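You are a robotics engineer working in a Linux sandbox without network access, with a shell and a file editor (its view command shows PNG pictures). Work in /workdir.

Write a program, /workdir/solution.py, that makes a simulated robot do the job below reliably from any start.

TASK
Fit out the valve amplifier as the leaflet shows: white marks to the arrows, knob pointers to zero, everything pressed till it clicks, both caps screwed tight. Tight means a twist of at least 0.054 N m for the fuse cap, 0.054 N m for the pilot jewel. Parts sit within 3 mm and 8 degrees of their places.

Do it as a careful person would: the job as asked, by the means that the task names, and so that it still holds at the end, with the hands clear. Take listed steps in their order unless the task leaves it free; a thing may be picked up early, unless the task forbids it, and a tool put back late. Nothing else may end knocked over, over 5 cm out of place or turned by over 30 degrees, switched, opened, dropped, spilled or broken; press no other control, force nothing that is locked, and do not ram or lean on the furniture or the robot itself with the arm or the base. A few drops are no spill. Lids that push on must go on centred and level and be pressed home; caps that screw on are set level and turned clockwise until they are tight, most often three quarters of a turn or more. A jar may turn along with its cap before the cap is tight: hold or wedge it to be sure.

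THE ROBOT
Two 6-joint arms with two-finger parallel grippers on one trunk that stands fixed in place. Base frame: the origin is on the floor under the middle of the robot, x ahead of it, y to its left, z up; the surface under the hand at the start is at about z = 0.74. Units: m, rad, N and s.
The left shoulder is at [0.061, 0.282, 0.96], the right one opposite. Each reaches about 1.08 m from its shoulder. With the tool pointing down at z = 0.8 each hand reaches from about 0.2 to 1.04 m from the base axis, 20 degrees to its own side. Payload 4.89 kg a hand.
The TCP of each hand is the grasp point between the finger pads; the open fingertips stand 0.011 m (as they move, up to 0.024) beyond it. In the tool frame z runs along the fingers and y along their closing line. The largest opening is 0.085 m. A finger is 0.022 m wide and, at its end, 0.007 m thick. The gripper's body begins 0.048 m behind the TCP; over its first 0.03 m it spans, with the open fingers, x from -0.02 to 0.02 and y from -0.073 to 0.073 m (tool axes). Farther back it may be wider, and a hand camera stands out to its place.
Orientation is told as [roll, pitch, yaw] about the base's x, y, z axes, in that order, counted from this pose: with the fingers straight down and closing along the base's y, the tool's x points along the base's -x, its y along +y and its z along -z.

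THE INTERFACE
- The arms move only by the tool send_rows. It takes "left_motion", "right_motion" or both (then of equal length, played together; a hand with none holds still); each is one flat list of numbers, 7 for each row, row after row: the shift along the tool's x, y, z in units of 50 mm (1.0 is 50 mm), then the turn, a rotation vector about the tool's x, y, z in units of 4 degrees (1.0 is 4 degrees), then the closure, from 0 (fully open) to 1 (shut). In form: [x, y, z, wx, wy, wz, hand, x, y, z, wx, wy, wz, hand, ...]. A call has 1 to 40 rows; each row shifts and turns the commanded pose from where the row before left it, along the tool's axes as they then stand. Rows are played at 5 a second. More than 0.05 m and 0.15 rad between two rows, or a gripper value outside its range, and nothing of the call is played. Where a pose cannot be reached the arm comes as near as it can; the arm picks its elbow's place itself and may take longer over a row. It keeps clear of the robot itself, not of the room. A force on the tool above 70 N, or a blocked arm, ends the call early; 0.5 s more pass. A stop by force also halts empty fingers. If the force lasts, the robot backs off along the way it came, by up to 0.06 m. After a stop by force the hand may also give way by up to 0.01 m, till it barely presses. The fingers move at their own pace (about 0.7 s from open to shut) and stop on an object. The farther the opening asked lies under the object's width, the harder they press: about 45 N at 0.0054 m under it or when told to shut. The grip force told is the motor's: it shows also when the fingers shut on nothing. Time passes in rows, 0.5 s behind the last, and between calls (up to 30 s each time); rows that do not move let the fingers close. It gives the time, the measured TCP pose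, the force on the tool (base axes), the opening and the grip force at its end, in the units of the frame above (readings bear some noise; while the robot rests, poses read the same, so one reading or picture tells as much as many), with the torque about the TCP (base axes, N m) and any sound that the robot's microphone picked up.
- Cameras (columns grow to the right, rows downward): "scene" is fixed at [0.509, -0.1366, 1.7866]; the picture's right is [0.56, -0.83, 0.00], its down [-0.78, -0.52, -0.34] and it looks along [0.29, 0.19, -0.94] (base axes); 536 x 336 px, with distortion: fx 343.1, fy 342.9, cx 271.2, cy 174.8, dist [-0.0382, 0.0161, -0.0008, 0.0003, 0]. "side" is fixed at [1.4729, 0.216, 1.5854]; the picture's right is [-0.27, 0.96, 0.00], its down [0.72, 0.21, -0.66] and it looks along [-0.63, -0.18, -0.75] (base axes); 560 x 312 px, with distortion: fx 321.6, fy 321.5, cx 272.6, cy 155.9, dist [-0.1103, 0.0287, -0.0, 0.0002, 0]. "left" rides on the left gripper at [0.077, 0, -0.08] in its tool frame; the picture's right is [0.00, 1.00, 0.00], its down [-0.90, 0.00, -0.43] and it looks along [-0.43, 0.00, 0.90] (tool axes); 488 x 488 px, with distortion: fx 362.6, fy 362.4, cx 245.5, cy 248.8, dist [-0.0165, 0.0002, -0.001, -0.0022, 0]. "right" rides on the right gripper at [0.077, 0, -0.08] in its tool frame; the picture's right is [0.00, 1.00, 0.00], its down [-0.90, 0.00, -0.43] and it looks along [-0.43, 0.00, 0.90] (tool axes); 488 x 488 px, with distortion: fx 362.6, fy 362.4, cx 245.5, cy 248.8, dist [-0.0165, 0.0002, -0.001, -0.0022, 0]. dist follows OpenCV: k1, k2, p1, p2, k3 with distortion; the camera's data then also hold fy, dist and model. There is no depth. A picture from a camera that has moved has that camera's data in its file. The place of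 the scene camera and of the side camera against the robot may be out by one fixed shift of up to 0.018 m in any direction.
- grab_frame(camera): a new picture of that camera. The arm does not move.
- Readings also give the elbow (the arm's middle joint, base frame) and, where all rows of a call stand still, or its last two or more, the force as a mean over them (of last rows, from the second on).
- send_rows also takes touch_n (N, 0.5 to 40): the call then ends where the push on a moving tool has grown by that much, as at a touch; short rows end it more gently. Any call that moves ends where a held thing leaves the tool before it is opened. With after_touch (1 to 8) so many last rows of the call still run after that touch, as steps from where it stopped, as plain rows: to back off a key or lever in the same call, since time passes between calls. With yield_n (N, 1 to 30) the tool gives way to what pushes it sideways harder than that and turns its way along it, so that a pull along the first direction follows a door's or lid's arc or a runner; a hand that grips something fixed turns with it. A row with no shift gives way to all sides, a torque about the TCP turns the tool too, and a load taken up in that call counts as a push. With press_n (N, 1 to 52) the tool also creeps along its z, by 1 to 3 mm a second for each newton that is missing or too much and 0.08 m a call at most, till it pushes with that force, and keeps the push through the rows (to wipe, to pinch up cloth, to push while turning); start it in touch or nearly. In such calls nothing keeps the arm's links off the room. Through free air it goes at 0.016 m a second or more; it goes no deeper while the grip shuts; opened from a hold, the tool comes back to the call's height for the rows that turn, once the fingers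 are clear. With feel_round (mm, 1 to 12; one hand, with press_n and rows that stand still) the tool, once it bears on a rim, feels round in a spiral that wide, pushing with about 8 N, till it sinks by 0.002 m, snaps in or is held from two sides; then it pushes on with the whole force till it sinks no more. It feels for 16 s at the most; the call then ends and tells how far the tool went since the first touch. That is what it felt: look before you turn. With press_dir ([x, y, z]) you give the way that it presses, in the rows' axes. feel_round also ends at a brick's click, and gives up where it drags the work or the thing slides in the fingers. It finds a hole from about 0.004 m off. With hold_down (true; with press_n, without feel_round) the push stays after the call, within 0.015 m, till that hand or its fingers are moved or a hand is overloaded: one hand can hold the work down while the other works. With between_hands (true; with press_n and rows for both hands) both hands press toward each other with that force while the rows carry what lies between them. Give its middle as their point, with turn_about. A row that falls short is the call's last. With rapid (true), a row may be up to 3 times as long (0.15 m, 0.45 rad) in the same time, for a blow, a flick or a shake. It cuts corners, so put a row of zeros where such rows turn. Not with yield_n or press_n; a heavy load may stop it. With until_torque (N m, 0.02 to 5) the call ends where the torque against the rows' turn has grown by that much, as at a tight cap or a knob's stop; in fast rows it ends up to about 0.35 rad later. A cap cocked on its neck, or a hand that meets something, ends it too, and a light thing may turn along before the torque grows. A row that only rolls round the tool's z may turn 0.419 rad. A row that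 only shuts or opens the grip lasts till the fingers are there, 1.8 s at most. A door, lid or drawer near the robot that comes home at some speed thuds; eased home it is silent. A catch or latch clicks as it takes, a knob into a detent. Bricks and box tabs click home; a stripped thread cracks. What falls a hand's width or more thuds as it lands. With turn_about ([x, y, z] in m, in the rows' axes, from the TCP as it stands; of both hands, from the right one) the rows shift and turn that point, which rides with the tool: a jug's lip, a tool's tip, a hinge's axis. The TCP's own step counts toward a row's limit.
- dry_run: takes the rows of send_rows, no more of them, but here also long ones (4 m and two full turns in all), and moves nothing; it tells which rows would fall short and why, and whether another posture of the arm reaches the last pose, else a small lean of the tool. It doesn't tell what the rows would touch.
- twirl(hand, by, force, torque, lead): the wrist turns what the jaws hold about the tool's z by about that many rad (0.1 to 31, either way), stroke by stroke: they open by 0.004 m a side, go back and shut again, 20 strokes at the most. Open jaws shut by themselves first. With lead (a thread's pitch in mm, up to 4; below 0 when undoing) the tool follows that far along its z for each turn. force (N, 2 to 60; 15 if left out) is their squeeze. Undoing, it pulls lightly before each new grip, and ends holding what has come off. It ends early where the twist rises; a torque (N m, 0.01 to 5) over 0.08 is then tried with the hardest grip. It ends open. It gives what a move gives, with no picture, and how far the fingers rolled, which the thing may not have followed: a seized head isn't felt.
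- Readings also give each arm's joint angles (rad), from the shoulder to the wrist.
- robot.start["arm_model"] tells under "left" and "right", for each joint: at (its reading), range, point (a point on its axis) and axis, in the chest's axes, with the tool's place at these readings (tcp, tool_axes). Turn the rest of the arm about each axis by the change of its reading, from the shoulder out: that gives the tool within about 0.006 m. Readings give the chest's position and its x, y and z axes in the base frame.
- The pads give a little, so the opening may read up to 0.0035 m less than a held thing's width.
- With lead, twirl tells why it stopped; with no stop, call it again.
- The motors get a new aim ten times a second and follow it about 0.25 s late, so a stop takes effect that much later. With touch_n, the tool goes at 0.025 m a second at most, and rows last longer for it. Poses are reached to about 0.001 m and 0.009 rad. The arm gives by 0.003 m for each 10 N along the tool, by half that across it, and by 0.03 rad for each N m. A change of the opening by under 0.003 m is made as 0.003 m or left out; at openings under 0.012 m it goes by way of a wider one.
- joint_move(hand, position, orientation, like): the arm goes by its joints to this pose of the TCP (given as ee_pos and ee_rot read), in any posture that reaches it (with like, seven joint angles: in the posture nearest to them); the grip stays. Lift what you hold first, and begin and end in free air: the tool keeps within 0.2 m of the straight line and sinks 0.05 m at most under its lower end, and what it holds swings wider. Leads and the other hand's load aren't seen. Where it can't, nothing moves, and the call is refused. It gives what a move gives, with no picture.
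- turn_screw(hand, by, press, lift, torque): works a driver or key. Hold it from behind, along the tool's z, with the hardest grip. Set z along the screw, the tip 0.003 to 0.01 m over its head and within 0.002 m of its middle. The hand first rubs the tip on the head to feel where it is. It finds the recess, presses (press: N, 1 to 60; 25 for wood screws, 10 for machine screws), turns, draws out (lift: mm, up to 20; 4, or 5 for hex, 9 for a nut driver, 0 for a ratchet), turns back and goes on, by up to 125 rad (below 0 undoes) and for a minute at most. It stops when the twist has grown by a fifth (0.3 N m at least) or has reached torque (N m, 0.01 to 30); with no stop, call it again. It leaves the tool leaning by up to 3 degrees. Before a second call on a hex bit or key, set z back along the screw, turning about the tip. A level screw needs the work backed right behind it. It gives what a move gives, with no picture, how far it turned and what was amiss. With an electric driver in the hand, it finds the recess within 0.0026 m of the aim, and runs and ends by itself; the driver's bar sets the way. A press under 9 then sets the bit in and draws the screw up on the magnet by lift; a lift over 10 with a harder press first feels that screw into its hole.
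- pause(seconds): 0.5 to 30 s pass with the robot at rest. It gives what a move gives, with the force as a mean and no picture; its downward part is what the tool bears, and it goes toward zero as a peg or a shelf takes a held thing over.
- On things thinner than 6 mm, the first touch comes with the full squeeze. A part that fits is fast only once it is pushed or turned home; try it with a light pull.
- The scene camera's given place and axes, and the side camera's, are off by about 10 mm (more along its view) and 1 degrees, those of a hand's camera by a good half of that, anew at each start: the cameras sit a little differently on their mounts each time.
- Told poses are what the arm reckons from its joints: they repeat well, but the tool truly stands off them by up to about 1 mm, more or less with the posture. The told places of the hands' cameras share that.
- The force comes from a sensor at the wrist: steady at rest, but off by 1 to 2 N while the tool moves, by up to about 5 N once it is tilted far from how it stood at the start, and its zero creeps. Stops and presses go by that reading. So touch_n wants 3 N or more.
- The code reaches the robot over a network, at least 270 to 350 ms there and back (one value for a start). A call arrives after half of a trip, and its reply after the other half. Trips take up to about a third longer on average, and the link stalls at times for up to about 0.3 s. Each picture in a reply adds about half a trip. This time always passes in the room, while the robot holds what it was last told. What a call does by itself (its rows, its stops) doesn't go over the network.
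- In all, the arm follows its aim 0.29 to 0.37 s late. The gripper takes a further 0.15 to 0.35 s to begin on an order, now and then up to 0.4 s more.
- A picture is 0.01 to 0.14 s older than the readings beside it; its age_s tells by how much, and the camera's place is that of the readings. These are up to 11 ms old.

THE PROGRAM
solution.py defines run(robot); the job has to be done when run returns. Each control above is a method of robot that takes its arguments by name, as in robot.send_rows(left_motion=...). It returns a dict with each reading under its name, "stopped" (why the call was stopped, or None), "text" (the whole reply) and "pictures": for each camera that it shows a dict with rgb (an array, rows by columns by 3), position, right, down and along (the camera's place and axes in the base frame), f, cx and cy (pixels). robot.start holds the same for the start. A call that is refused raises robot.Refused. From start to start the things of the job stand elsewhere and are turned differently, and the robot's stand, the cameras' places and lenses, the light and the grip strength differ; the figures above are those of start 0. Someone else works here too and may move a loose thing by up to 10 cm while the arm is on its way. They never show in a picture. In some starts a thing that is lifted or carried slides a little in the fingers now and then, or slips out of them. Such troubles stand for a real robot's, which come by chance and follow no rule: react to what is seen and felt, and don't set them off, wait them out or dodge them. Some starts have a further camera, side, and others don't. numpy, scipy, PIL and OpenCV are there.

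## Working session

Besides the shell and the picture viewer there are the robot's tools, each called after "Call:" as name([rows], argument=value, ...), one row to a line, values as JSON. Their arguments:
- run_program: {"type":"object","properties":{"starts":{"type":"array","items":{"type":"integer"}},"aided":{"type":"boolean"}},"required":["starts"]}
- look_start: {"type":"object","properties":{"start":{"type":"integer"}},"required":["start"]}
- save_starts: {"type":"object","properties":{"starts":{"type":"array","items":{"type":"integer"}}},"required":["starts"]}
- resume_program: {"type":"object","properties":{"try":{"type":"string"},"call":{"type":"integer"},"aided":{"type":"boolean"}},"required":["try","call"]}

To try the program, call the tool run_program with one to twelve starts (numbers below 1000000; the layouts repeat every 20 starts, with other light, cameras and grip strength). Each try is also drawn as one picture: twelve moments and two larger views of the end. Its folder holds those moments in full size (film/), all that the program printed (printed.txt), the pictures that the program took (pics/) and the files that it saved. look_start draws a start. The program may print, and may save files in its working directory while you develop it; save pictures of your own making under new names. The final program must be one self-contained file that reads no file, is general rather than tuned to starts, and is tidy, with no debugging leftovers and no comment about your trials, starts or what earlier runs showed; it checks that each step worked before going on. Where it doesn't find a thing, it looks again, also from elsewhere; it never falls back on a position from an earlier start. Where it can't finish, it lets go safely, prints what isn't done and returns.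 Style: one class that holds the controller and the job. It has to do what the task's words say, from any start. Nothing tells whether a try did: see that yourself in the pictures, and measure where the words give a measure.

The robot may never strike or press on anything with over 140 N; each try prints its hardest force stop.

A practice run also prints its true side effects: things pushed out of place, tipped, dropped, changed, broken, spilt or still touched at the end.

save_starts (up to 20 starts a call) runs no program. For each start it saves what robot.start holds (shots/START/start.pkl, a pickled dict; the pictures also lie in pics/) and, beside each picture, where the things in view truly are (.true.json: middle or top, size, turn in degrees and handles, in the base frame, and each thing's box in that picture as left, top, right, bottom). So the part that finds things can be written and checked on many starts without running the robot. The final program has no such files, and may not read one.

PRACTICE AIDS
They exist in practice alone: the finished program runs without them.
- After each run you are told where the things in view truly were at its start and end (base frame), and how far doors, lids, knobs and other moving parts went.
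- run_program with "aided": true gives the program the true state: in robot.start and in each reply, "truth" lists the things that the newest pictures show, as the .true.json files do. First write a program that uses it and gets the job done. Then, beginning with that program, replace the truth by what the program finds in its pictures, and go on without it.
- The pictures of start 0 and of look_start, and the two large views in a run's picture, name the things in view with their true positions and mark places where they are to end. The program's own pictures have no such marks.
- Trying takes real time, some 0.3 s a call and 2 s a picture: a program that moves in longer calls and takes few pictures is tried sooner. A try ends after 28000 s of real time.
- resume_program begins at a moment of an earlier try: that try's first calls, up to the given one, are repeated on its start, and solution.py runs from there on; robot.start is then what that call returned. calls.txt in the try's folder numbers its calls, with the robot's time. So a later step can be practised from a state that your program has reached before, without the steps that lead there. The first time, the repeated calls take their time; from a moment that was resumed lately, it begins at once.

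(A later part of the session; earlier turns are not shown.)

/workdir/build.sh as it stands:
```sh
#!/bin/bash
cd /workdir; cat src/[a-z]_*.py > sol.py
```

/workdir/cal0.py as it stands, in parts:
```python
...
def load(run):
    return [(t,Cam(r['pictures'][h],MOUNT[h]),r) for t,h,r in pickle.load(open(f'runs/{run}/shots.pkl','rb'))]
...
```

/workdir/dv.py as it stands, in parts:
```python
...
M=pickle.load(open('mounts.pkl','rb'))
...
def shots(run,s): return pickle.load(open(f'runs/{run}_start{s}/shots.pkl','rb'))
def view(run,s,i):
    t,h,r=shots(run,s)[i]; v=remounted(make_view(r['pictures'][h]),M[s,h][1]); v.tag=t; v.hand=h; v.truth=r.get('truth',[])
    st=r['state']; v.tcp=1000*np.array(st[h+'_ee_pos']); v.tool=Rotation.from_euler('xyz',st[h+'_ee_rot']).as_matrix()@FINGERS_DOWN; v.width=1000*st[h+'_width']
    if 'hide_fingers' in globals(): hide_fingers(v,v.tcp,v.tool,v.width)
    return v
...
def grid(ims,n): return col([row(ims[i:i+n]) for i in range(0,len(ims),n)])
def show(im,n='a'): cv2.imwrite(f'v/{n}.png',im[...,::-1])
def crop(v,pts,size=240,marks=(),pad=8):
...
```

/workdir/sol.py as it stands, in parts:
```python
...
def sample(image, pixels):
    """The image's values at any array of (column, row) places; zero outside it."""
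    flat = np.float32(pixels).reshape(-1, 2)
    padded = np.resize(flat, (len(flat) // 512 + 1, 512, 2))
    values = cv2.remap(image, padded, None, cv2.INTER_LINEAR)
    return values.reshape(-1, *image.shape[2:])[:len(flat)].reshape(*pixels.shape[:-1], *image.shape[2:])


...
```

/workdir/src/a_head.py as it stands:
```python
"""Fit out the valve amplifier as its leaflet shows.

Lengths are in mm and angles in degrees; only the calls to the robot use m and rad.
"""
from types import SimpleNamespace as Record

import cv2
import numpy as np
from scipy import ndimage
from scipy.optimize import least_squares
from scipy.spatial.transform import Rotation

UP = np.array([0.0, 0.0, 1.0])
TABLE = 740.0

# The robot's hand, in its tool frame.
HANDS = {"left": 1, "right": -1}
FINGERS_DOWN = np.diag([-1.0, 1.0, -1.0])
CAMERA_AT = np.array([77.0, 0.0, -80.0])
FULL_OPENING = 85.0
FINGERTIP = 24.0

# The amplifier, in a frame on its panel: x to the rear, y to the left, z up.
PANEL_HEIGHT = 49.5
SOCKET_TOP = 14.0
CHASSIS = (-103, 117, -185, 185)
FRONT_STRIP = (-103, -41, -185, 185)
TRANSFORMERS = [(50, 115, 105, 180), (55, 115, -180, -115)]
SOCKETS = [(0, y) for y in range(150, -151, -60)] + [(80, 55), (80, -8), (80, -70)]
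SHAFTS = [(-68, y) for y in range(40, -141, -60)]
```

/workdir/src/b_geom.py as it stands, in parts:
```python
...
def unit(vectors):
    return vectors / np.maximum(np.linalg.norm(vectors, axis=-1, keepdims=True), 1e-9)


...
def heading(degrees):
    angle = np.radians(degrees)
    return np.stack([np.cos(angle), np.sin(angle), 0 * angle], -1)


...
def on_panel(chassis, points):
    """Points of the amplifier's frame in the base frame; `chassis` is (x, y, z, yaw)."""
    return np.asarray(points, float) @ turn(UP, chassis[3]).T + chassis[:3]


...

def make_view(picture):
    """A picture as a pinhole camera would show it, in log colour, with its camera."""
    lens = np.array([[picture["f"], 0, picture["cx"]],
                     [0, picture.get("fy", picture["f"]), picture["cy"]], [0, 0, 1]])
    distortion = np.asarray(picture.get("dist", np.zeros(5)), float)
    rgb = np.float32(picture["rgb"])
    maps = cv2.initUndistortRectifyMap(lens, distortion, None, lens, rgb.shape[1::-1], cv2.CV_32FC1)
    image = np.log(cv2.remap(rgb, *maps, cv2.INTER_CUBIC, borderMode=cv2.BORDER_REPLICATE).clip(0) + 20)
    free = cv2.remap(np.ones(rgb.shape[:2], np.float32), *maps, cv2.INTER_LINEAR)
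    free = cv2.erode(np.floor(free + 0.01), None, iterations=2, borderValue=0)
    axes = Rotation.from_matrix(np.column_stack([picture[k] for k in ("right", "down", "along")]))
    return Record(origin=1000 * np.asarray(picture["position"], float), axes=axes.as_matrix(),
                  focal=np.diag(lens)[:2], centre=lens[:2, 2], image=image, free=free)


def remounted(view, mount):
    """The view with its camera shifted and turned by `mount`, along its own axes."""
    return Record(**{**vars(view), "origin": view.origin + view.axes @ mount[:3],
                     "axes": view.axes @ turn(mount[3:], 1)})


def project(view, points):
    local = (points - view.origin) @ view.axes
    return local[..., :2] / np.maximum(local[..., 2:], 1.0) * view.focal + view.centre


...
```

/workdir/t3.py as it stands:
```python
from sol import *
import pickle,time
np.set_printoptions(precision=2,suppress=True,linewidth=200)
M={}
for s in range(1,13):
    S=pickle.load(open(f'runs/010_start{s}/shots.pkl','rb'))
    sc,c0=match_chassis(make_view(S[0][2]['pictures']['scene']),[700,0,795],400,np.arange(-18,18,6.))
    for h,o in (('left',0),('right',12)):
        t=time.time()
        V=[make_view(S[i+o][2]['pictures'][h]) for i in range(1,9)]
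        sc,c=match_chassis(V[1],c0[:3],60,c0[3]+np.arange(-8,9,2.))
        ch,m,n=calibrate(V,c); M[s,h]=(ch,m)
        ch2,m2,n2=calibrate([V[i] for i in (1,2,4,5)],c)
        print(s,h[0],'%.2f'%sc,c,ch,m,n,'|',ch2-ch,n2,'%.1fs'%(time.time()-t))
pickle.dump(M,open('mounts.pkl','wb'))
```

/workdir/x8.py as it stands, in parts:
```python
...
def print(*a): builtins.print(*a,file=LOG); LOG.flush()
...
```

View /workdir/v/a.png

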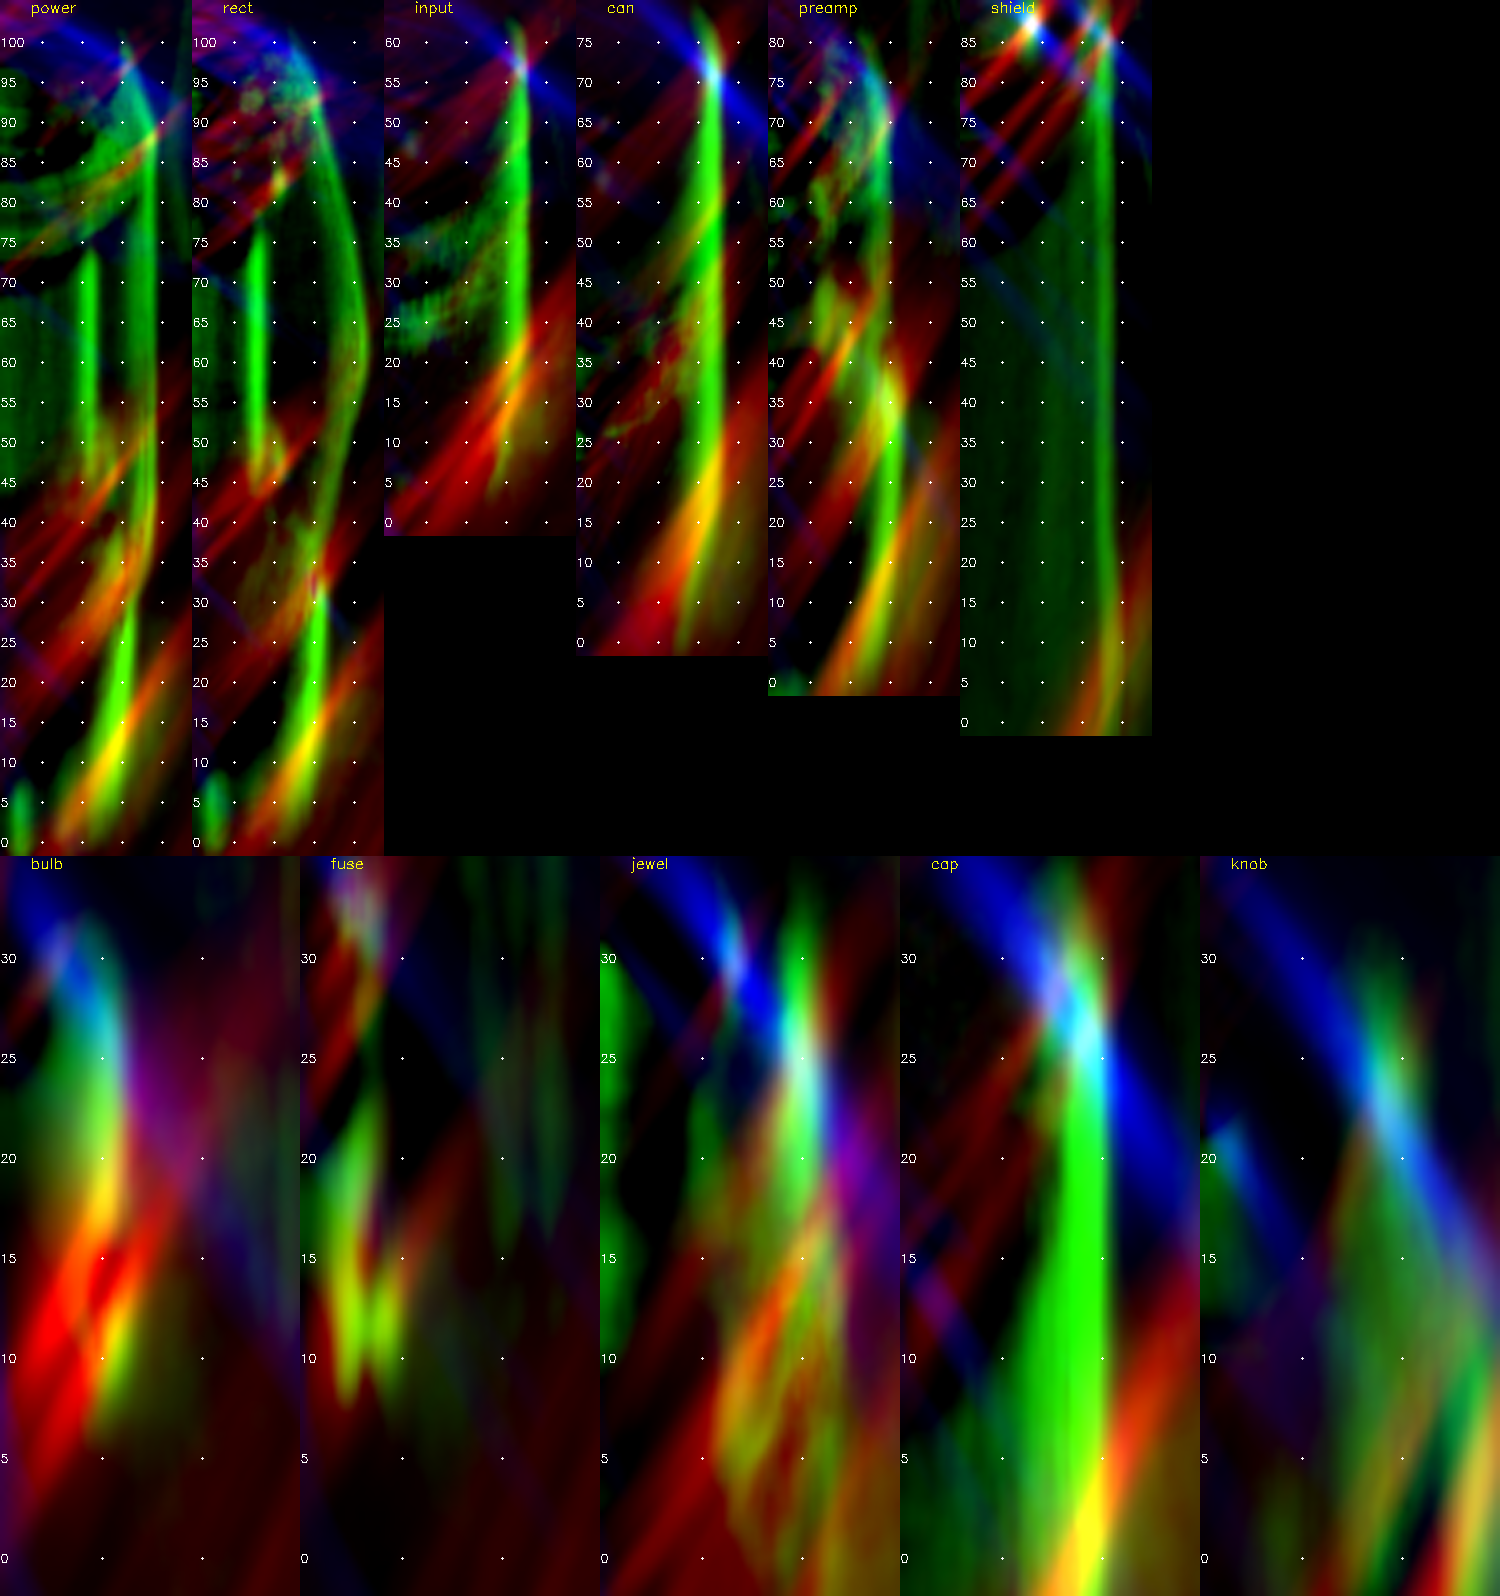

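```bash
cd /workdir && cat >> src/a_head.py <<'E'

# The parts are solids of revolution. Each vertex of a profile is (height over the foot, radius,
# finish of the surface from there up to the next vertex).
SPIGOT = [(-13, 0, "black"), (-13, 3.5, "black"), (0, 3.5, "black")]
PROFILES = {
    "power valve": SPIGOT + [(0, 15.7, "black"), (17.5, 15.7, "glass"), (28, 18.3, "glass"),
                             (75, 18.3, "chrome"), (84, 15, "chrome"), (88, 7, "chrome"), (88.5, 0, None)],
    "rectifier": SPIGOT + [(0, 15.7, "red"), (18, 15.7, "glass"), (26, 16, "glass"), (48, 21, "glass"),
                           (62, 19.5, "glass"), (80, 15, "chrome"), (85, 11.5, "chrome"),
                           (88, 5, "chrome"), (88.5, 0, None)],
    "input transformer": SPIGOT + [(0, 15.7, "black"), (7, 15.7, "gold"), (7, 17, "gold"),
                                   (43.5, 17, "gold"), (44.5, 14, "gold"), (44.5, 0, None)],
    "can": SPIGOT + [(0, 15.7, "black"), (7, 15.7, "blue"), (7, 17, "blue"), (57.5, 17, "blue"),
                     (58.5, 14, "blue"), (58.5, 0, None)],
    "preamp valve": SPIGOT + [(0, 15.7, "brown"), (21, 15.7, "glass"), (21, 14.2, "glass"),
                              (53, 14.2, "chrome"), (58, 13.5, "chrome"), (63, 9, "chrome"), (65.5, 0, None)],
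    "shield": [(0, 0, "black"), (0, 17, "chrome"), (0, 18.1, "chrome"), (81, 18.1, "steel"), (85.5, 15.5, "steel"),
               (86, 8.8, "black"), (86, 0, None)],
    "bulb": [(0, 0, "gold"), (0, 4.5, "gold"), (13, 4.5, "white"), (19, 5.5, "white"), (25, 5.3, "white"),
             (30, 2.8, "white"), (30, 0, None)],
    "fuse": [(0, 0, "chrome"), (0, 3.15, "chrome"), (6, 3.15, "white"), (26, 3.0, "chrome"), (32, 3.15, "steel"), (32, 0, None)],
    "jewel": [(0, 0, "black"), (0, 8, "chrome"), (0, 11, "chrome"), (12, 11, "orange"), (12, 10, "orange"), (24, 10, "orange"),
              (29.5, 6.3, "orange"), (30.5, 0, None)],
    "fuse cap": [(0, 0, "black"), (0, 9.4, "black"), (25, 9.4, "black"), (27, 8, "black"), (27, 0, None)],
    **{f"{colour} knob": [(0, 0, colour), (0, 14, colour), (3, 14, colour), (4.5, 11, colour),
                          (20, 10, colour), (21.5, 9, colour), (21.5, 0, None)] for colour in ("red", "cream", "black")},
}
E
cat > src/c_parts.py <<'E'


# ---------------------------------------------------------------- parts in pictures

def fingertip(width):
    """How far the fingertips stand beyond the TCP at this opening."""
    return FINGERTIP - 57 + np.sqrt(57 ** 2 - (width / 2 - 5) ** 2)


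def hide_fingers(view, tcp, tool, width):
    """Strike the fingers out of a hand camera's view."""
    tip = fingertip(width)
    for side in (1, -1):
        corners = [(x, side * y, z) for x in (-11.5, 11.5) for y, z in (
            (width / 2 - 0.5, tip + 1), (width / 2 + 8.5, tip + 1), (width / 2 - 0.5, -48), (width / 2 + 45, -48))]
        hull = cv2.convexHull(np.int32(project(view, tcp + np.array(corners) @ tool.T)))
        cv2.fillConvexPoly(view.free, hull, 0)
        cv2.polylines(view.free, [hull], True, 0, 3)


def edge_field(view, blur):
    """The direction of the edge at each pixel, as a doubled angle; its length rises to 1 with the contrast."""
    smooth = cv2.GaussianBlur(view.image, None, 0.8)
    du, dv = cv2.Sobel(smooth, -1, 1, 0, scale=1 / 8), cv2.Sobel(smooth, -1, 0, 1, scale=1 / 8)
    contrast = np.sqrt((du * du + dv * dv).mean(2)) + 1e-4
    field = np.dstack([(dv * dv - du * du).mean(2), -2 * (du * dv).mean(2)])
    field *= (view.free / contrast / (contrast + 0.04))[..., None]
    return cv2.GaussianBlur(field, None, blur) if blur else field


def appearance(kind, foot, axis, view, spacing, buried=-99):
    """What shows of a part from this view: points of its outline and points on its surface.

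    The points are offsets from the foot. Nothing below the height `buried` shows.
    """
    profile = PROFILES[kind]
    heights, radii = np.array([vertex[:2] for vertex in profile], float).T
    finishes = [vertex[2] for vertex in profile]
    eye = view.origin - foot
    near = unit(eye - (eye @ axis) * axis)
    frame = np.array([near, np.cross(axis, near), axis])
    eye = frame @ eye
    normals = unit(np.column_stack([np.diff(heights), -np.diff(radii)]))

    def facing(face, points):
        outward = unit(points * [1, 1, 0]) * normals[face, 0] + UP * normals[face, 1]
        return (outward * unit(eye - points)).sum(-1)

    def ring(height, radius, step):
        angles = np.linspace(-180, 180, 2 * int(np.pi * radius / step) + 4, endpoint=False)
        return radius * heading(angles) + height * UP, heading(angles + 90)

    def shows(points):
        rays = points[:, None] + unit(eye - points)[:, None] * np.geomspace(1, 90, 14)[:, None]
        inside = np.hypot(rays[..., 0], rays[..., 1]) < np.interp(rays[..., 2], heights, radii, 0, 0) - 0.4
        return ~inside.any(1) & (points[:, 2] >= buried)

    edges, tangents, skin, skin_finish = [], [], [], []
    for face in range(len(normals)):
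        if face:
            points, along = ring(heights[face], radii[face], spacing)
            below, above = facing(face - 1, points) > 0, facing(face, points) > 0
            seen = (below | above) if finishes[face] != finishes[face - 1] else (below != above)
            edges.append(points[seen])
            tangents.append(along[seen])
        rise, flare = heights[face + 1] - heights[face], radii[face + 1] - radii[face]
        count = int(np.hypot(rise, flare) / spacing + 0.5)
        for k, share in enumerate((np.arange(count) + 0.5) / max(count, 1)):
            height, radius = heights[face] + share * rise, radii[face] + share * flare
            limb = (radius + flare * (eye[2] - height) / rise) / eye[0] if rise > 0 else 9
            if abs(limb) < 1:
                out = heading(np.degrees(np.arccos(limb)) * np.array([1, -1]))
                edges.append(radius * out + height * UP)
                tangents.append(flare * out + rise * UP)
            if k % 2 == count // 2 % 2:
                points = ring(height, radius, 2 * spacing)[0]
                skin.append(points[facing(face, points) > 0.35])
                skin_finish += [finishes[face]] * len(skin[-1])
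    edges, tangents, skin = (np.concatenate(v) for v in (edges, tangents, skin))
    edges, tangents = edges[shows(edges)] @ frame, tangents[shows(edges)] @ frame
    du, dv = unit(project(view, foot + edges + 0.1 * unit(tangents)) - project(view, foot + edges)).T
    return Record(edges=edges, directions=np.column_stack([du * du - dv * dv, 2 * du * dv]),
                  skin=skin[shows(skin)] @ frame, finishes=np.array(skin_finish)[shows(skin)])
E
./build.sh
cat > t7.py <<'E'
from dv import *
import sys
s=int(sys.argv[1])
L=[('power valve',0,(925,265,765),90),('rectifier',22,(925,405,765),90),('input transformer',33,(840,335,765),45),('can',44,(840,265,765),60),('preamp valve',66,(925,-225,765),66),('shield',99,(840,-225,749),86),
('bulb',132,(758,265,749),30),('fuse',143,(758,335,749),32),('jewel',154,(690,300,749),30),('fuse cap',165,(690,370,749),27),('red knob',176,(760,-365,749),22),('cream knob',187,(760,-225,749),22)]
ims=[]
for LL in (L[:6],L[6:]):
 for k in (1,3,8):
  for kind,i,f,H in LL:
    v=view('011',s,i+k); f=np.array(f)-[0.5,0,0.5]
    if k>=5: f=f+v.tcp-view('011',s,i+3).tcp if i>=99 else v.tcp-[0,0,view('011',s,i+3).tcp[2]-f[2]]
    a=appearance(kind,f,UP,v,2.5 if H>40 else 1.5,-99 if k>5 else 11 if kind in('bulb','fuse') else 0)
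    ims.append(crop(v,f+a.edges,300,[(project(v,f+a.edges),(255,0,255))],14))
show(grid(ims,6))
E
python t7.py 10
```

```text
(no output)
```

View /workdir/v/a.png

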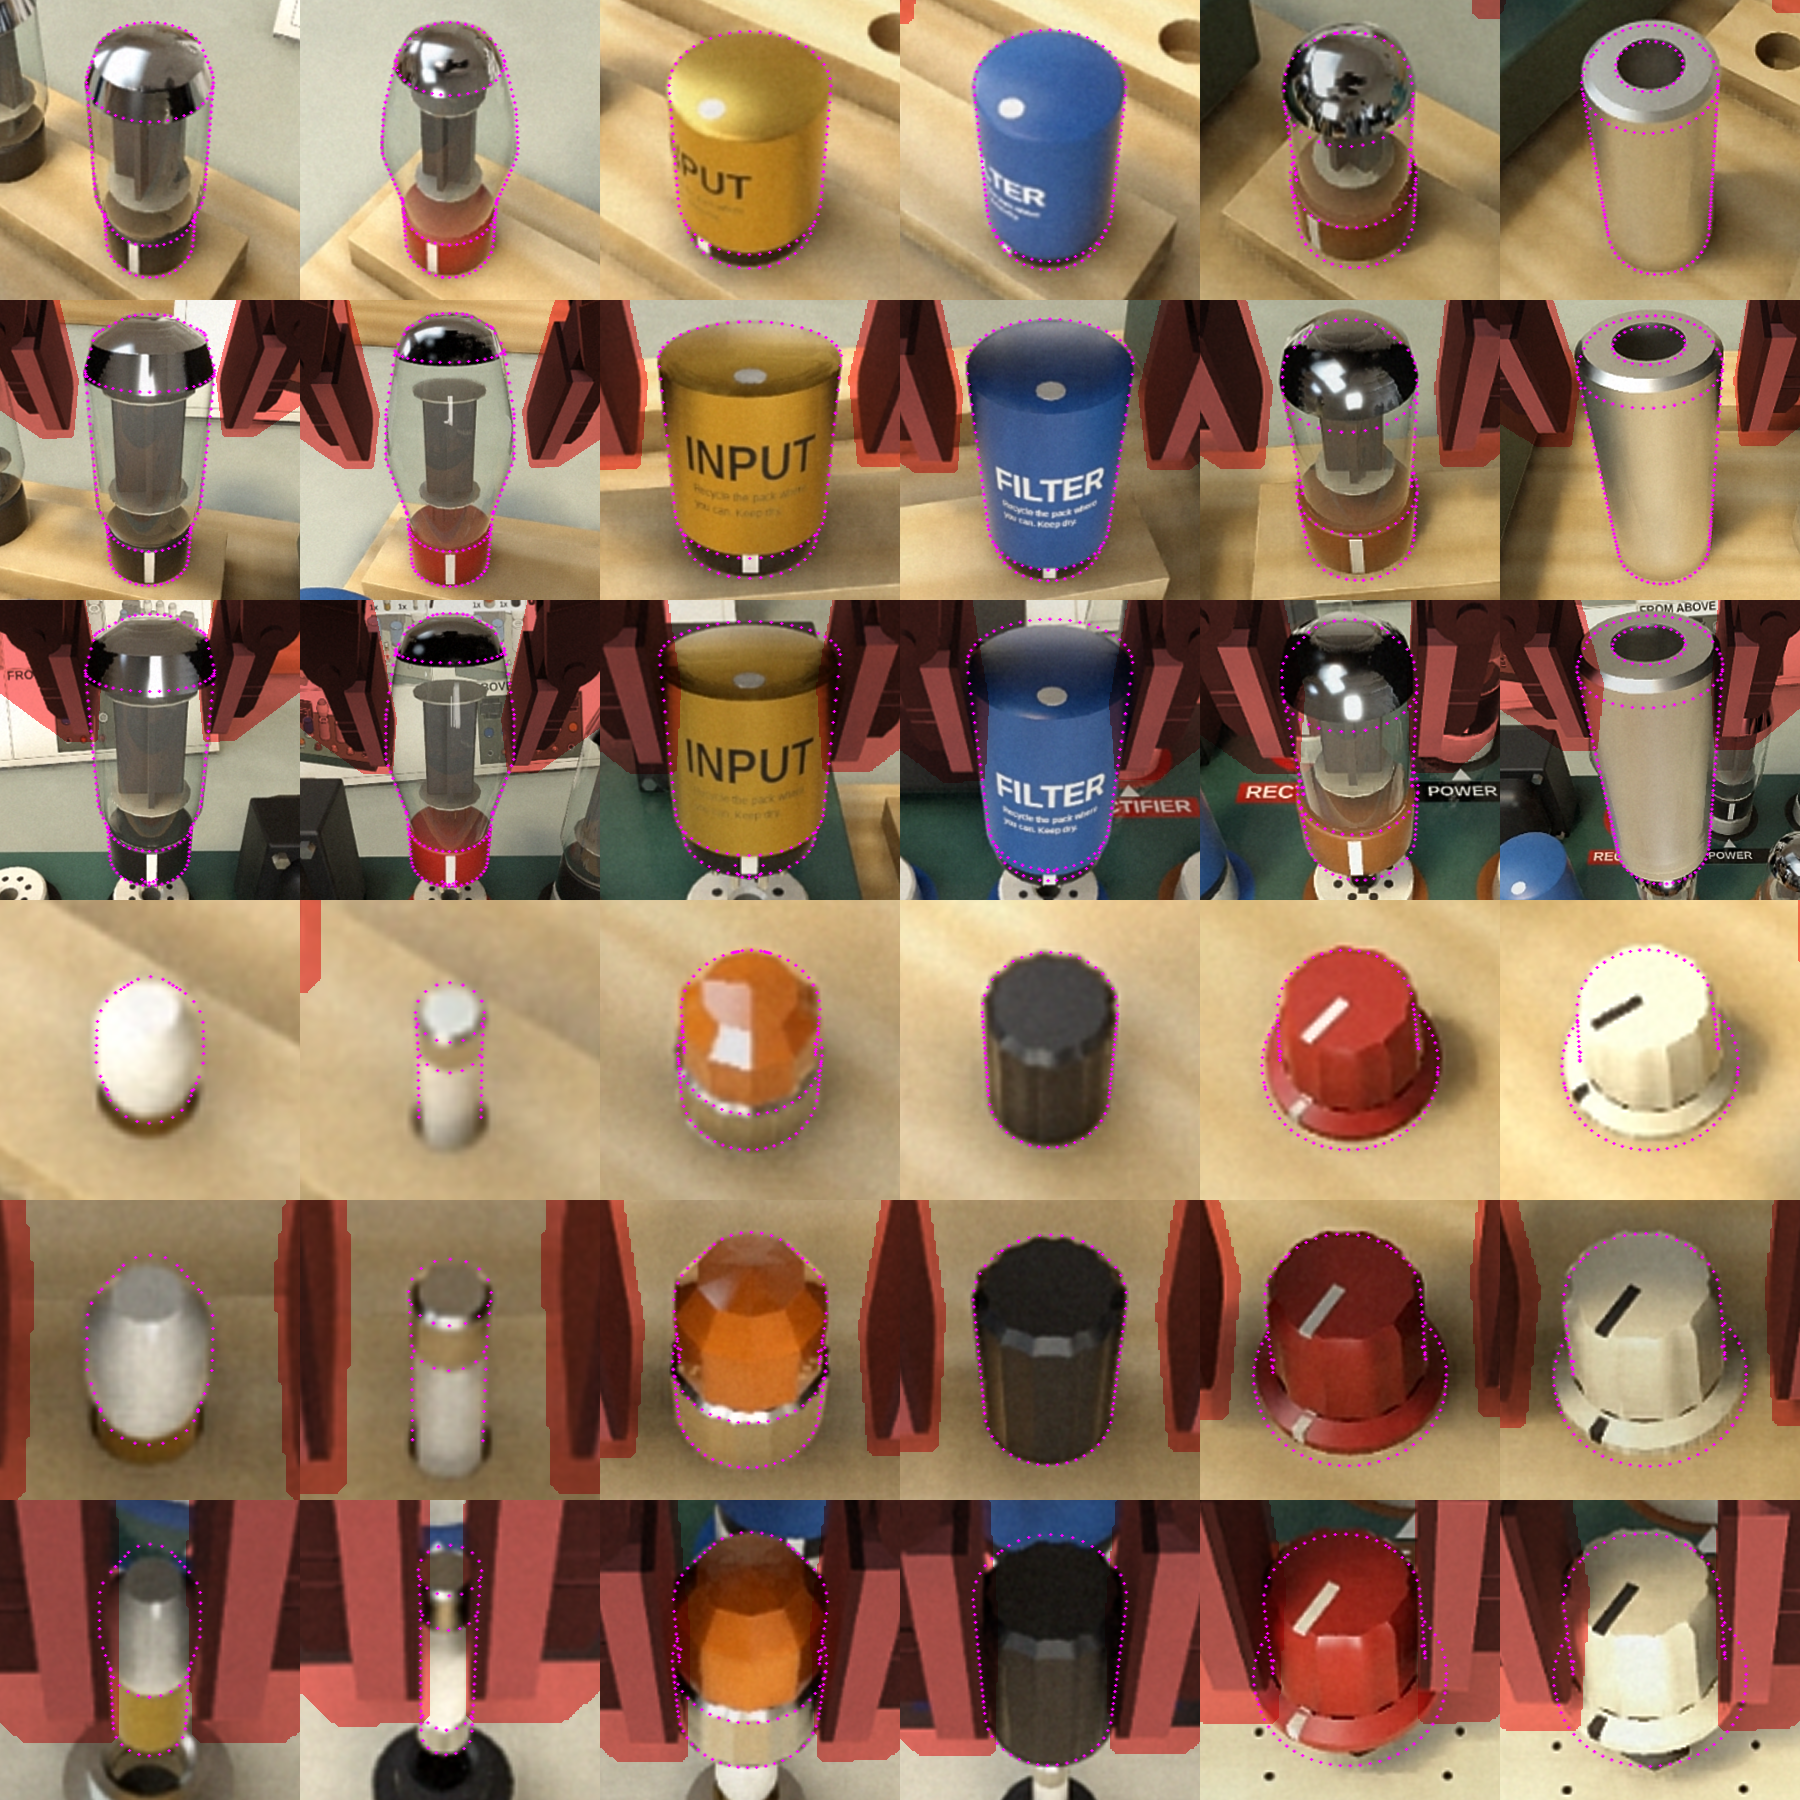

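```bash
cd /workdir && cat > t8.py <<'E'
from dv import *
import sol,sys,copy
P=sol.PROFILES
P['input transformer']=SPIGOT+[(0, 15.7, "black"), (7, 15.7, "gold"), (7, 17, "gold"),(43.5, 17, "gold"), (44.5, 14, "gold"), (44.5, 0, None)]
P['preamp valve']=SPIGOT+[(0, 15.7, "brown"), (20, 15.7, "glass"), (20, 14.2, "glass"),(56, 14.2, "chrome"), (60, 13, "chrome"), (64, 8, "chrome"), (65.5, 0, None)]
P['shield']=[(0, 0, "black"), (0, 17, "chrome"), (0, 18, "chrome"), (83.5, 18, "steel"), (86, 16.5, "steel"),(86.2, 8.8, "black"), (86.2, 0, None)]
P['red knob']=[(0, 0, 'red'), (0, 13.3, 'red'), (3, 13.3, 'red'), (4.5, 11, 'red'),(19, 10.3, 'red'), (21, 9, 'red'), (21, 0, None)]
L={'power valve':[(0,(925,265,765)),(11,(925,335,765))],'rectifier':[(22,(925,405,765))],'input transformer':[(33,(840,335,765))],'can':[(44,(840,265,765)),(55,(840,405,765))],
'preamp valve':[(66,(925,-225,765)),(77,(925,-295,765))],'shield':[(99,(840,-225,749)),(110,(840,-295,749))],'bulb':[(132,(758,265,749))],'fuse':[(143,(758,335,749))],'jewel':[(154,(690,300,749))],'fuse cap':[(165,(690,370,749))],'red knob':[(176,(760,-365,749)),(187,(760,-225,749))]}
D={k:[] for k in L}
for s in (2,3,5,7,9,10,11):
  for k,l in L.items():
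    for i,f in l:
      VV=[view('011',s,i+j) for j in (0,1,2,3)]
      for v in VV: v.F=np.float16(edge_field(v,0)); v.image=v.free=None
      D[k].append([np.array(f,float)-[0.5,0,0.5],VV])
def ev(k,f,VV,offs):
    t=0;n=0
    for v in VV:
        a=appearance(k,f,UP,v,2.0 if k in ('power valve','rectifier','shield','can','preamp valve','input transformer') else 1,11 if k in('bulb','fuse') else 0)
        t=t+(sample(v.F,project(v,f+offs[:,None]+a.edges))*a.directions).sum((1,2));n+=len(a.edges)
    return t/n
g=np.arange(-1.5,1.6,0.15); offs=np.stack(np.broadcast_arrays(g[:,None],g,0),-1).reshape(-1,3)
for k in L:
    for d in D[k]:
        for v in d[1]: v.F=np.float32(v.F)
    for it in range(3):
        for d in D[k]: d[0]=d[0]+offs[ev(k,d[0],d[1],offs).argmax()]
        tot=lambda:np.mean([ev(k,f,VV,np.zeros((1,3)))[0] for f,VV in D[k][::len(L[k])]])
        best=tot(); b0=best
        hs=sorted({p[0] for p in P[k] if p[0]>0}); rs=sorted({p[1] for p in P[k] if p[1]>(3.6 if k!='fuse' else 0)})
        for j,vals,st in ((0,hs,0.5),(1,rs,0.2)):
          for val in vals:
            idx=[i for i,p in enumerate(P[k]) if p[j]==val]
            for sg in (1,-1):
              for rep in range(2):
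                old=P[k]; new=[list(p) for p in old]
                for i in idx: new[i][j]=round(new[i][j]+sg*st,2)
                if np.any(np.diff([p[0] for p in new])<0): break
                P[k]=[tuple(p) for p in new]; t=tot()
                if t>best+0.0015: best=t
                else: P[k]=old; break
    print(k,'%.3f'%best,P[k]); print('   ',np.mean([d[0] for d in D[k][::len(L[k])]],0),np.std([d[0] for d in D[k][::len(L[k])]],0),flush=True)
    D[k]=None
E
time python t8.py
```

```text
power valve 0.576 [(-13, 0, 'black'), (-13, 3.5, 'black'), (0, 3.5, 'black'), (0, 14.7, 'black'), (19.0, 14.7, 'glass'), (28, 18.5, 'glass'), (74.5, 18.5, 'chrome'), (84.5, 15, 'chrome'), (88, 7, 'chrome'), (88.5, 0, None)]
    [924.97 265.04 764.5 ] [0.89 0.6  0.  ]
rectifier 0.551 [(-13, 0, 'black'), (-13, 3.5, 'black'), (0, 3.5, 'black'), (0, 15.5, 'red'), (18, 15.5, 'glass'), (26.5, 15.8, 'glass'), (48.5, 21, 'glass'), (61.5, 19.5, 'glass'), (79.5, 15, 'chrome'), (86.0, 11.7, 'chrome'), (88.5, 5, 'chrome'), (88.5, 0, None)]
    [925.04 405.02 764.5 ] [0.95 0.63 0.  ]
input transformer 0.625 [(-13, 0, 'black'), (-13, 3.5, 'black'), (0, 3.5, 'black'), (0, 15.1, 'black'), (8.5, 15.1, 'gold'), (8.5, 17, 'gold'), (43.5, 17, 'gold'), (45.5, 14, 'gold'), (45.5, 0, None)]
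    [840.23 335.04 764.5 ] [1.02 0.52 0.  ]
can 0.660 [(-13, 0, 'black'), (-13, 3.5, 'black'), (0, 3.5, 'black'), (0, 15.3, 'black'), (7.5, 15.3, 'blue'), (7.5, 16.8, 'blue'), (57.5, 16.8, 'blue'), (58.5, 14, 'blue'), (58.5, 0, None)]
    [840.21 264.91 764.5 ] [1.   0.55 0.  ]
preamp valve 0.522 [(-13, 0, 'black'), (-13, 3.5, 'black'), (0, 3.5, 'black'), (0, 15.5, 'brown'), (19.0, 15.5, 'glass'), (19.0, 14.2, 'glass'), (55.0, 14.2, 'chrome'), (60.5, 13, 'chrome'), (64, 8, 'chrome'), (65.5, 0, None)]
    [ 925.44 -225.32  764.5 ] [0.56 0.7  0.  ]
shield 0.573 [(0, 0, 'black'), (0, 17, 'chrome'), (0, 18.2, 'chrome'), (84.0, 18.2, 'steel'), (86, 16.5, 'steel'), (86.2, 9.0, 'black'), (86.2, 0, None)]
    [ 840.68 -225.17  748.5 ] [0.52 0.59 0.  ]
bulb 0.659 [(0, 0, 'gold'), (0, 3.9, 'gold'), (14.0, 3.9, 'white'), (17.5, 5.3, 'white'), (25.5, 5.3, 'white'), (30, 2.8, 'white'), (30, 0, None)]
    [758.25 265.17 748.5 ] [0.94 0.48 0.  ]
fuse 0.355 [(0, 0, 'chrome'), (0, 2.95, 'chrome'), (6.5, 2.95, 'white'), (27.5, 3.0, 'chrome'), (31.5, 2.95, 'steel'), (31.5, 0, None)]
    [758.04 335.17 748.5 ] [0.97 0.56 0.  ]
jewel 0.505 [(0, 0, 'black'), (0, 8, 'chrome'), (0, 11.4, 'chrome'), (12, 11.4, 'orange'), (12, 10.2, 'orange'), (23.5, 10.2, 'orange'), (30.0, 6.1, 'orange'), (30.5, 0, None)]
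    [690.23 300.24 748.5 ] [0.94 0.46 0.  ]
fuse cap 0.817 [(0, 0, 'black'), (0, 9.2, 'black'), (25, 9.2, 'black'), (27, 8, 'black'), (27, 0, None)]
    [690.42 370.15 748.5 ] [0.98 0.54 0.  ]
red knob 0.690 [(0, 0, 'red'), (0, 13.7, 'red'), (4.0, 13.7, 'red'), (5.0, 11.4, 'red'), (19, 9.9, 'red'), (21.0, 9, 'red'), (21.0, 0, None)]
    [ 760.81 -365.04  748.5 ] [0.55 0.53 0.  ]
real	0m58.632s
user	0m58.731s
sys	0m1.474s
```

```bash
cd /workdir && python - <<'E'
import re
s=open('src/a_head.py').read()
s=s[:s.index('SPIGOT =')]+'''SPIGOT = [(-13, 0, "black"), (-13, 3.5, "black"), (0, 3.5, "black")]
PROFILES = {
    "power valve": SPIGOT + [(0, 15, "black"), (18.5, 15, "glass"), (28, 18.4, "glass"), (74.5, 18.4, "chrome"),
                             (84.5, 15, "chrome"), (88, 7, "chrome"), (88.5, 0, None)],
    "rectifier": SPIGOT + [(0, 15.5, "red"), (18, 15.5, "glass"), (26.5, 15.8, "glass"), (48.5, 21, "glass"),
                           (61.5, 19.5, "glass"), (79.5, 15, "chrome"), (86, 11.7, "chrome"),
                           (88.5, 5, "chrome"), (88.5, 0, None)],
    "input transformer": SPIGOT + [(0, 15.3, "black"), (8, 15.3, "gold"), (8, 17, "gold"), (43.5, 17, "gold"),
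                                   (45, 14, "gold"), (45, 0, None)],
    "can": SPIGOT + [(0, 15.3, "black"), (8, 15.3, "blue"), (8, 17, "blue"), (57.5, 17, "blue"),
                     (58.5, 14, "blue"), (58.5, 0, None)],
    "preamp valve": SPIGOT + [(0, 15.5, "brown"), (19, 15.5, "glass"), (19, 14.2, "glass"), (55, 14.2, "chrome"),
                              (60.5, 13, "chrome"), (64, 8, "chrome"), (65.5, 0, None)],
    "shield": [(0, 0, "black"), (0, 17, "mirror"), (0, 18.2, "mirror"), (84, 18.2, "steel"), (86, 16.5, "steel"),
               (86.2, 9, "black"), (86.2, 0, None)],
    "bulb": [(0, 0, "gold"), (0, 4.3, "gold"), (14, 4.3, "white"), (17.5, 5.3, "white"), (25.5, 5.3, "white"),
             (30, 2.8, "white"), (30, 0, None)],
    "fuse": [(0, 0, "mirror"), (0, 3, "mirror"), (6, 3, "white"), (26.5, 3, "mirror"), (31.5, 3, "steel"),
             (31.5, 0, None)],
    "jewel": [(0, 0, "black"), (0, 8, "mirror"), (0, 11.4, "mirror"), (12, 11.4, "orange"), (12, 10.2, "orange"),
              (23.5, 10.2, "orange"), (30, 6.1, "orange"), (30.5, 0, None)],
    "fuse cap": [(0, 0, "black"), (0, 9.3, "black"), (25, 9.3, "black"), (27, 8, "black"), (27, 0, None)],
    **{f"{colour} knob": [(0, 0, colour), (0, 13.6, colour), (3.5, 13.6, colour), (5, 11.3, colour),
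                          (19, 10, colour), (21, 9, colour), (21, 0, None)]
       for colour in ("red", "cream", "black")},
}
'''
open('src/a_head.py','w').write(s)
s=open('src/b_geom.py').read()
s=s.replace('def make_view(picture):','def make_view(picture, gain=1.0):').replace('rgb = np.float32(picture["rgb"])','rgb = np.float32(picture["rgb"] * gain)')
s+='''

def white_balance(views, chassis):
    """The gains that give the amplifier's front strip its own colour."""
    x0, x1, y0, y1 = FRONT_STRIP
    strip = on_panel(chassis, [(x, y, 0) for x in range(x0 + 5, x1, 8) for y in range(y0 + 5, y1, 8)])
    colours = [sample(view.image, pixels)[sample(view.free, pixels) > 0.9]
               for view in views for pixels in [project(view, strip)]]
    return (200, 190, 165) / (np.exp(np.median(np.concatenate(colours), 0)) - 20)
'''
open('src/b_geom.py','w').write(s)
E
./build.sh
cat >> t3.py <<'E'
for (s,h),(ch,m) in list(M.items()):
    S=pickle.load(open(f'runs/010_start{s}/shots.pkl','rb'))
    V=[remounted(make_view(S[i+(h=='right')*12][2]['pictures'][h]),m) for i in (2,3,5,6)]
    M[s,h]=(ch,m,white_balance(V,ch)); print(s,h,M[s,h][2],end='; ')
pickle.dump(M,open('mounts.pkl','wb'))
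E
python t3.py | tail -1
sed -i "s/make_view(r\['pictures'\]\[h\])/make_view(r['pictures'][h],M[s,h][2])/" dv.py
cat >> dv.py <<'E'
TRUE=[('power valve',925,265,764.5),('power valve',925,335,764.5),('rectifier',925,405,764.5),('input transformer',840,335,764.5),('can',840,265,764.5),('can',840,405,764.5),
('preamp valve',925,-225,764.5),('preamp valve',925,-295,764.5),('preamp valve',925,-365,764.5),('shield',840,-225,748.5),('shield',840,-295,748.5),('shield',840,-365,748.5),
('bulb',758,265,748.5),('fuse',758,335,748.5),('jewel',690,300,748.5),('fuse cap',690,370,748.5),('red knob',760,-365,748.5),('cream knob',760,-225,748.5),('cream knob',690,-260,748.5),('black knob',760,-295,748.5)]
E
cat > t9.py <<'E'
from dv import *
A={}
T=np.array([[1/3,1/3,1/3],[1,-1,0],[0,1,-1]])
for s in range(1,13):
  for i in (9,10,11,12,21,22,23,24):
    v=view('010',s,i)
    for k,*f in TRUE:
        f=np.array(f)
        if (f[1]>0)!=(i<13): continue
        a=appearance(k,f,UP,v,1.5,11 if k in('bulb','fuse') else 0); px=project(v,f+a.skin); ok=sample(v.free,px)>.9
        for fin in set(a.finishes):
            m=ok&(a.finishes==fin)
            if m.sum()>2: A.setdefault((str(fin),k),[]).append(np.median(sample(v.image,px[m])@T.T,0))
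    sg=1 if i<13 else -1
    for n,f in (('wood',(725,20+sg*250,749)),('wood',(790,20+sg*350,749)),('wood',(710,20+sg*390,749)),('table',(1000,20+sg*330,740)),('table',(800,20+sg*480,740))):
        px=project(v,np.array([f],float))
        if sample(v.free,px)[0]>.9: A.setdefault((n,''),[]).append(sample(v.image,px)[0]@T.T)
for k in sorted(A): a=np.array(A[k]); print(f'{k[0]:7}{k[1]:18}',len(a),np.median(a,0),a.std(0),np.percentile(a,2,0),np.percentile(a,98,0))
E
python t9.py
```

```text
1 left [1.06 1.07 1.15]; 1 right [0.84 0.87 0.94]; 2 left [0.89 0.96 1.  ]; 2 right [0.84 0.94 1.02]; 3 left [1.01 0.99 1.  ]; 3 right [1.01 1.03 1.08]; 4 left [1.07 1.1  1.17]; 4 right [1.13 1.15 1.21]; 5 left [0.88 0.89 0.93]; 5 right [0.9  0.92 0.96]; 6 left [0.85 0.83 0.83]; 6 right [0.88 0.87 0.87]; 7 left [1.02 0.98 1.01]; 7 right [0.81 0.82 0.87]; 8 left [0.84 0.85 0.89]; 8 right [0.8  0.8  0.81]; 9 left [0.99 0.99 0.97]; 9 right [0.87 0.88 0.9 ]; 10 left [0.87 0.87 0.89]; 10 right [0.87 0.85 0.89]; 11 left [0.98 1.02 1.06]; 11 right [0.9  0.94 1.01]; 12 left [0.85 0.87 0.88]; 12 right [0.84 0.85 0.85]; black  black knob         48 [4.06 0.06 0.06] [0.16 0.02 0.02] [3.79 0.03 0.02] [4.4  0.09 0.1 ]
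black  can                48 [4.3  0.07 0.06] [0.2  0.03 0.07] [ 4.03  0.   -0.04] [4.82 0.14 0.22]
black  fuse cap           36 [4.45 0.05 0.03] [0.21 0.04 0.03] [ 3.83 -0.    0.  ] [4.67 0.15 0.14]
black  input transformer  34 [4.48 0.21 0.43] [0.17 0.06 0.13] [4.11 0.09 0.2 ] [4.78 0.29 0.63]
black  power valve        96 [3.96 0.13 0.19] [0.16 0.03 0.03] [3.63 0.09 0.15] [4.31 0.2  0.26]
black  shield             144 [4.19 0.08 0.14] [0.18 0.05 0.08] [3.85 0.01 0.04] [4.59 0.22 0.34]
blue   can                96 [ 4.56 -0.32 -0.43] [0.12 0.07 0.05] [ 4.26 -0.43 -0.51] [ 4.73 -0.19 -0.34]
brown  preamp valve       144 [4.22 0.34 0.4 ] [0.18 0.09 0.09] [3.94 0.05 0.07] [4.75 0.4  0.46]
chrome power valve        96 [4.52 0.04 0.06] [0.13 0.04 0.03] [ 4.16 -0.02  0.03] [4.76 0.18 0.19]
chrome preamp valve       144 [4.49 0.03 0.06] [0.12 0.02 0.02] [4.34 0.   0.01] [4.74 0.08 0.11]
chrome rectifier          48 [4.57 0.04 0.06] [0.14 0.04 0.04] [4.26 0.01 0.03] [4.88 0.18 0.19]
cream  cream knob         84 [5.28 0.05 0.12] [0.13 0.02 0.03] [4.94 0.01 0.08] [5.43 0.09 0.18]
glass  power valve        96 [4.57 0.09 0.14] [0.07 0.02 0.02] [4.42 0.05 0.09] [4.7  0.13 0.18]
glass  preamp valve       144 [4.49 0.17 0.21] [0.09 0.04 0.05] [4.35 0.1  0.12] [4.65 0.25 0.29]
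glass  rectifier          48 [4.73 0.07 0.13] [0.09 0.03 0.03] [4.53 0.02 0.08] [4.9  0.14 0.19]
gold   bulb               21 [4.74 0.2  0.33] [0.26 0.06 0.14] [4.18 0.09 0.14] [5.01 0.29 0.59]
gold   input transformer  48 [4.59 0.23 0.7 ] [0.15 0.04 0.04] [4.3  0.16 0.62] [4.91 0.34 0.78]
mirror shield             103 [4.89 0.13 0.24] [0.09 0.02 0.04] [4.67 0.09 0.14] [5.06 0.16 0.3 ]
orange jewel              36 [4.77 0.48 0.61] [0.11 0.05 0.11] [4.46 0.38 0.45] [4.89 0.58 0.81]
red    rectifier          48 [4.32 0.64 0.25] [0.11 0.12 0.02] [4.09 0.35 0.22] [4.48 0.77 0.31]
red    red knob           48 [4.39 0.9  0.16] [0.1  0.04 0.03] [4.14 0.84 0.1 ] [4.57 0.98 0.21]
steel  fuse               48 [5.17 0.02 0.04] [0.29 0.06 0.07] [ 4.56 -0.04 -0.04] [5.6  0.22 0.26]
steel  shield             144 [4.96 0.02 0.04] [0.2  0.03 0.04] [ 4.62 -0.03 -0.04] [5.36 0.1  0.12]
table                     192 [ 4.99 -0.01  0.06] [0.26 0.03 0.05] [ 4.25 -0.06 -0.06] [5.32 0.06 0.15]
white  bulb               48 [5.37 0.03 0.06] [0.09 0.02 0.02] [ 5.17 -0.01  0.  ] [5.49 0.06 0.1 ]
white  fuse               11 [5.17 0.05 0.08] [0.1  0.02 0.02] [4.95 0.02 0.04] [5.26 0.06 0.11]
wood                      240 [5.1  0.14 0.27] [0.13 0.02 0.04] [4.75 0.1  0.19] [5.27 0.18 0.36]
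```

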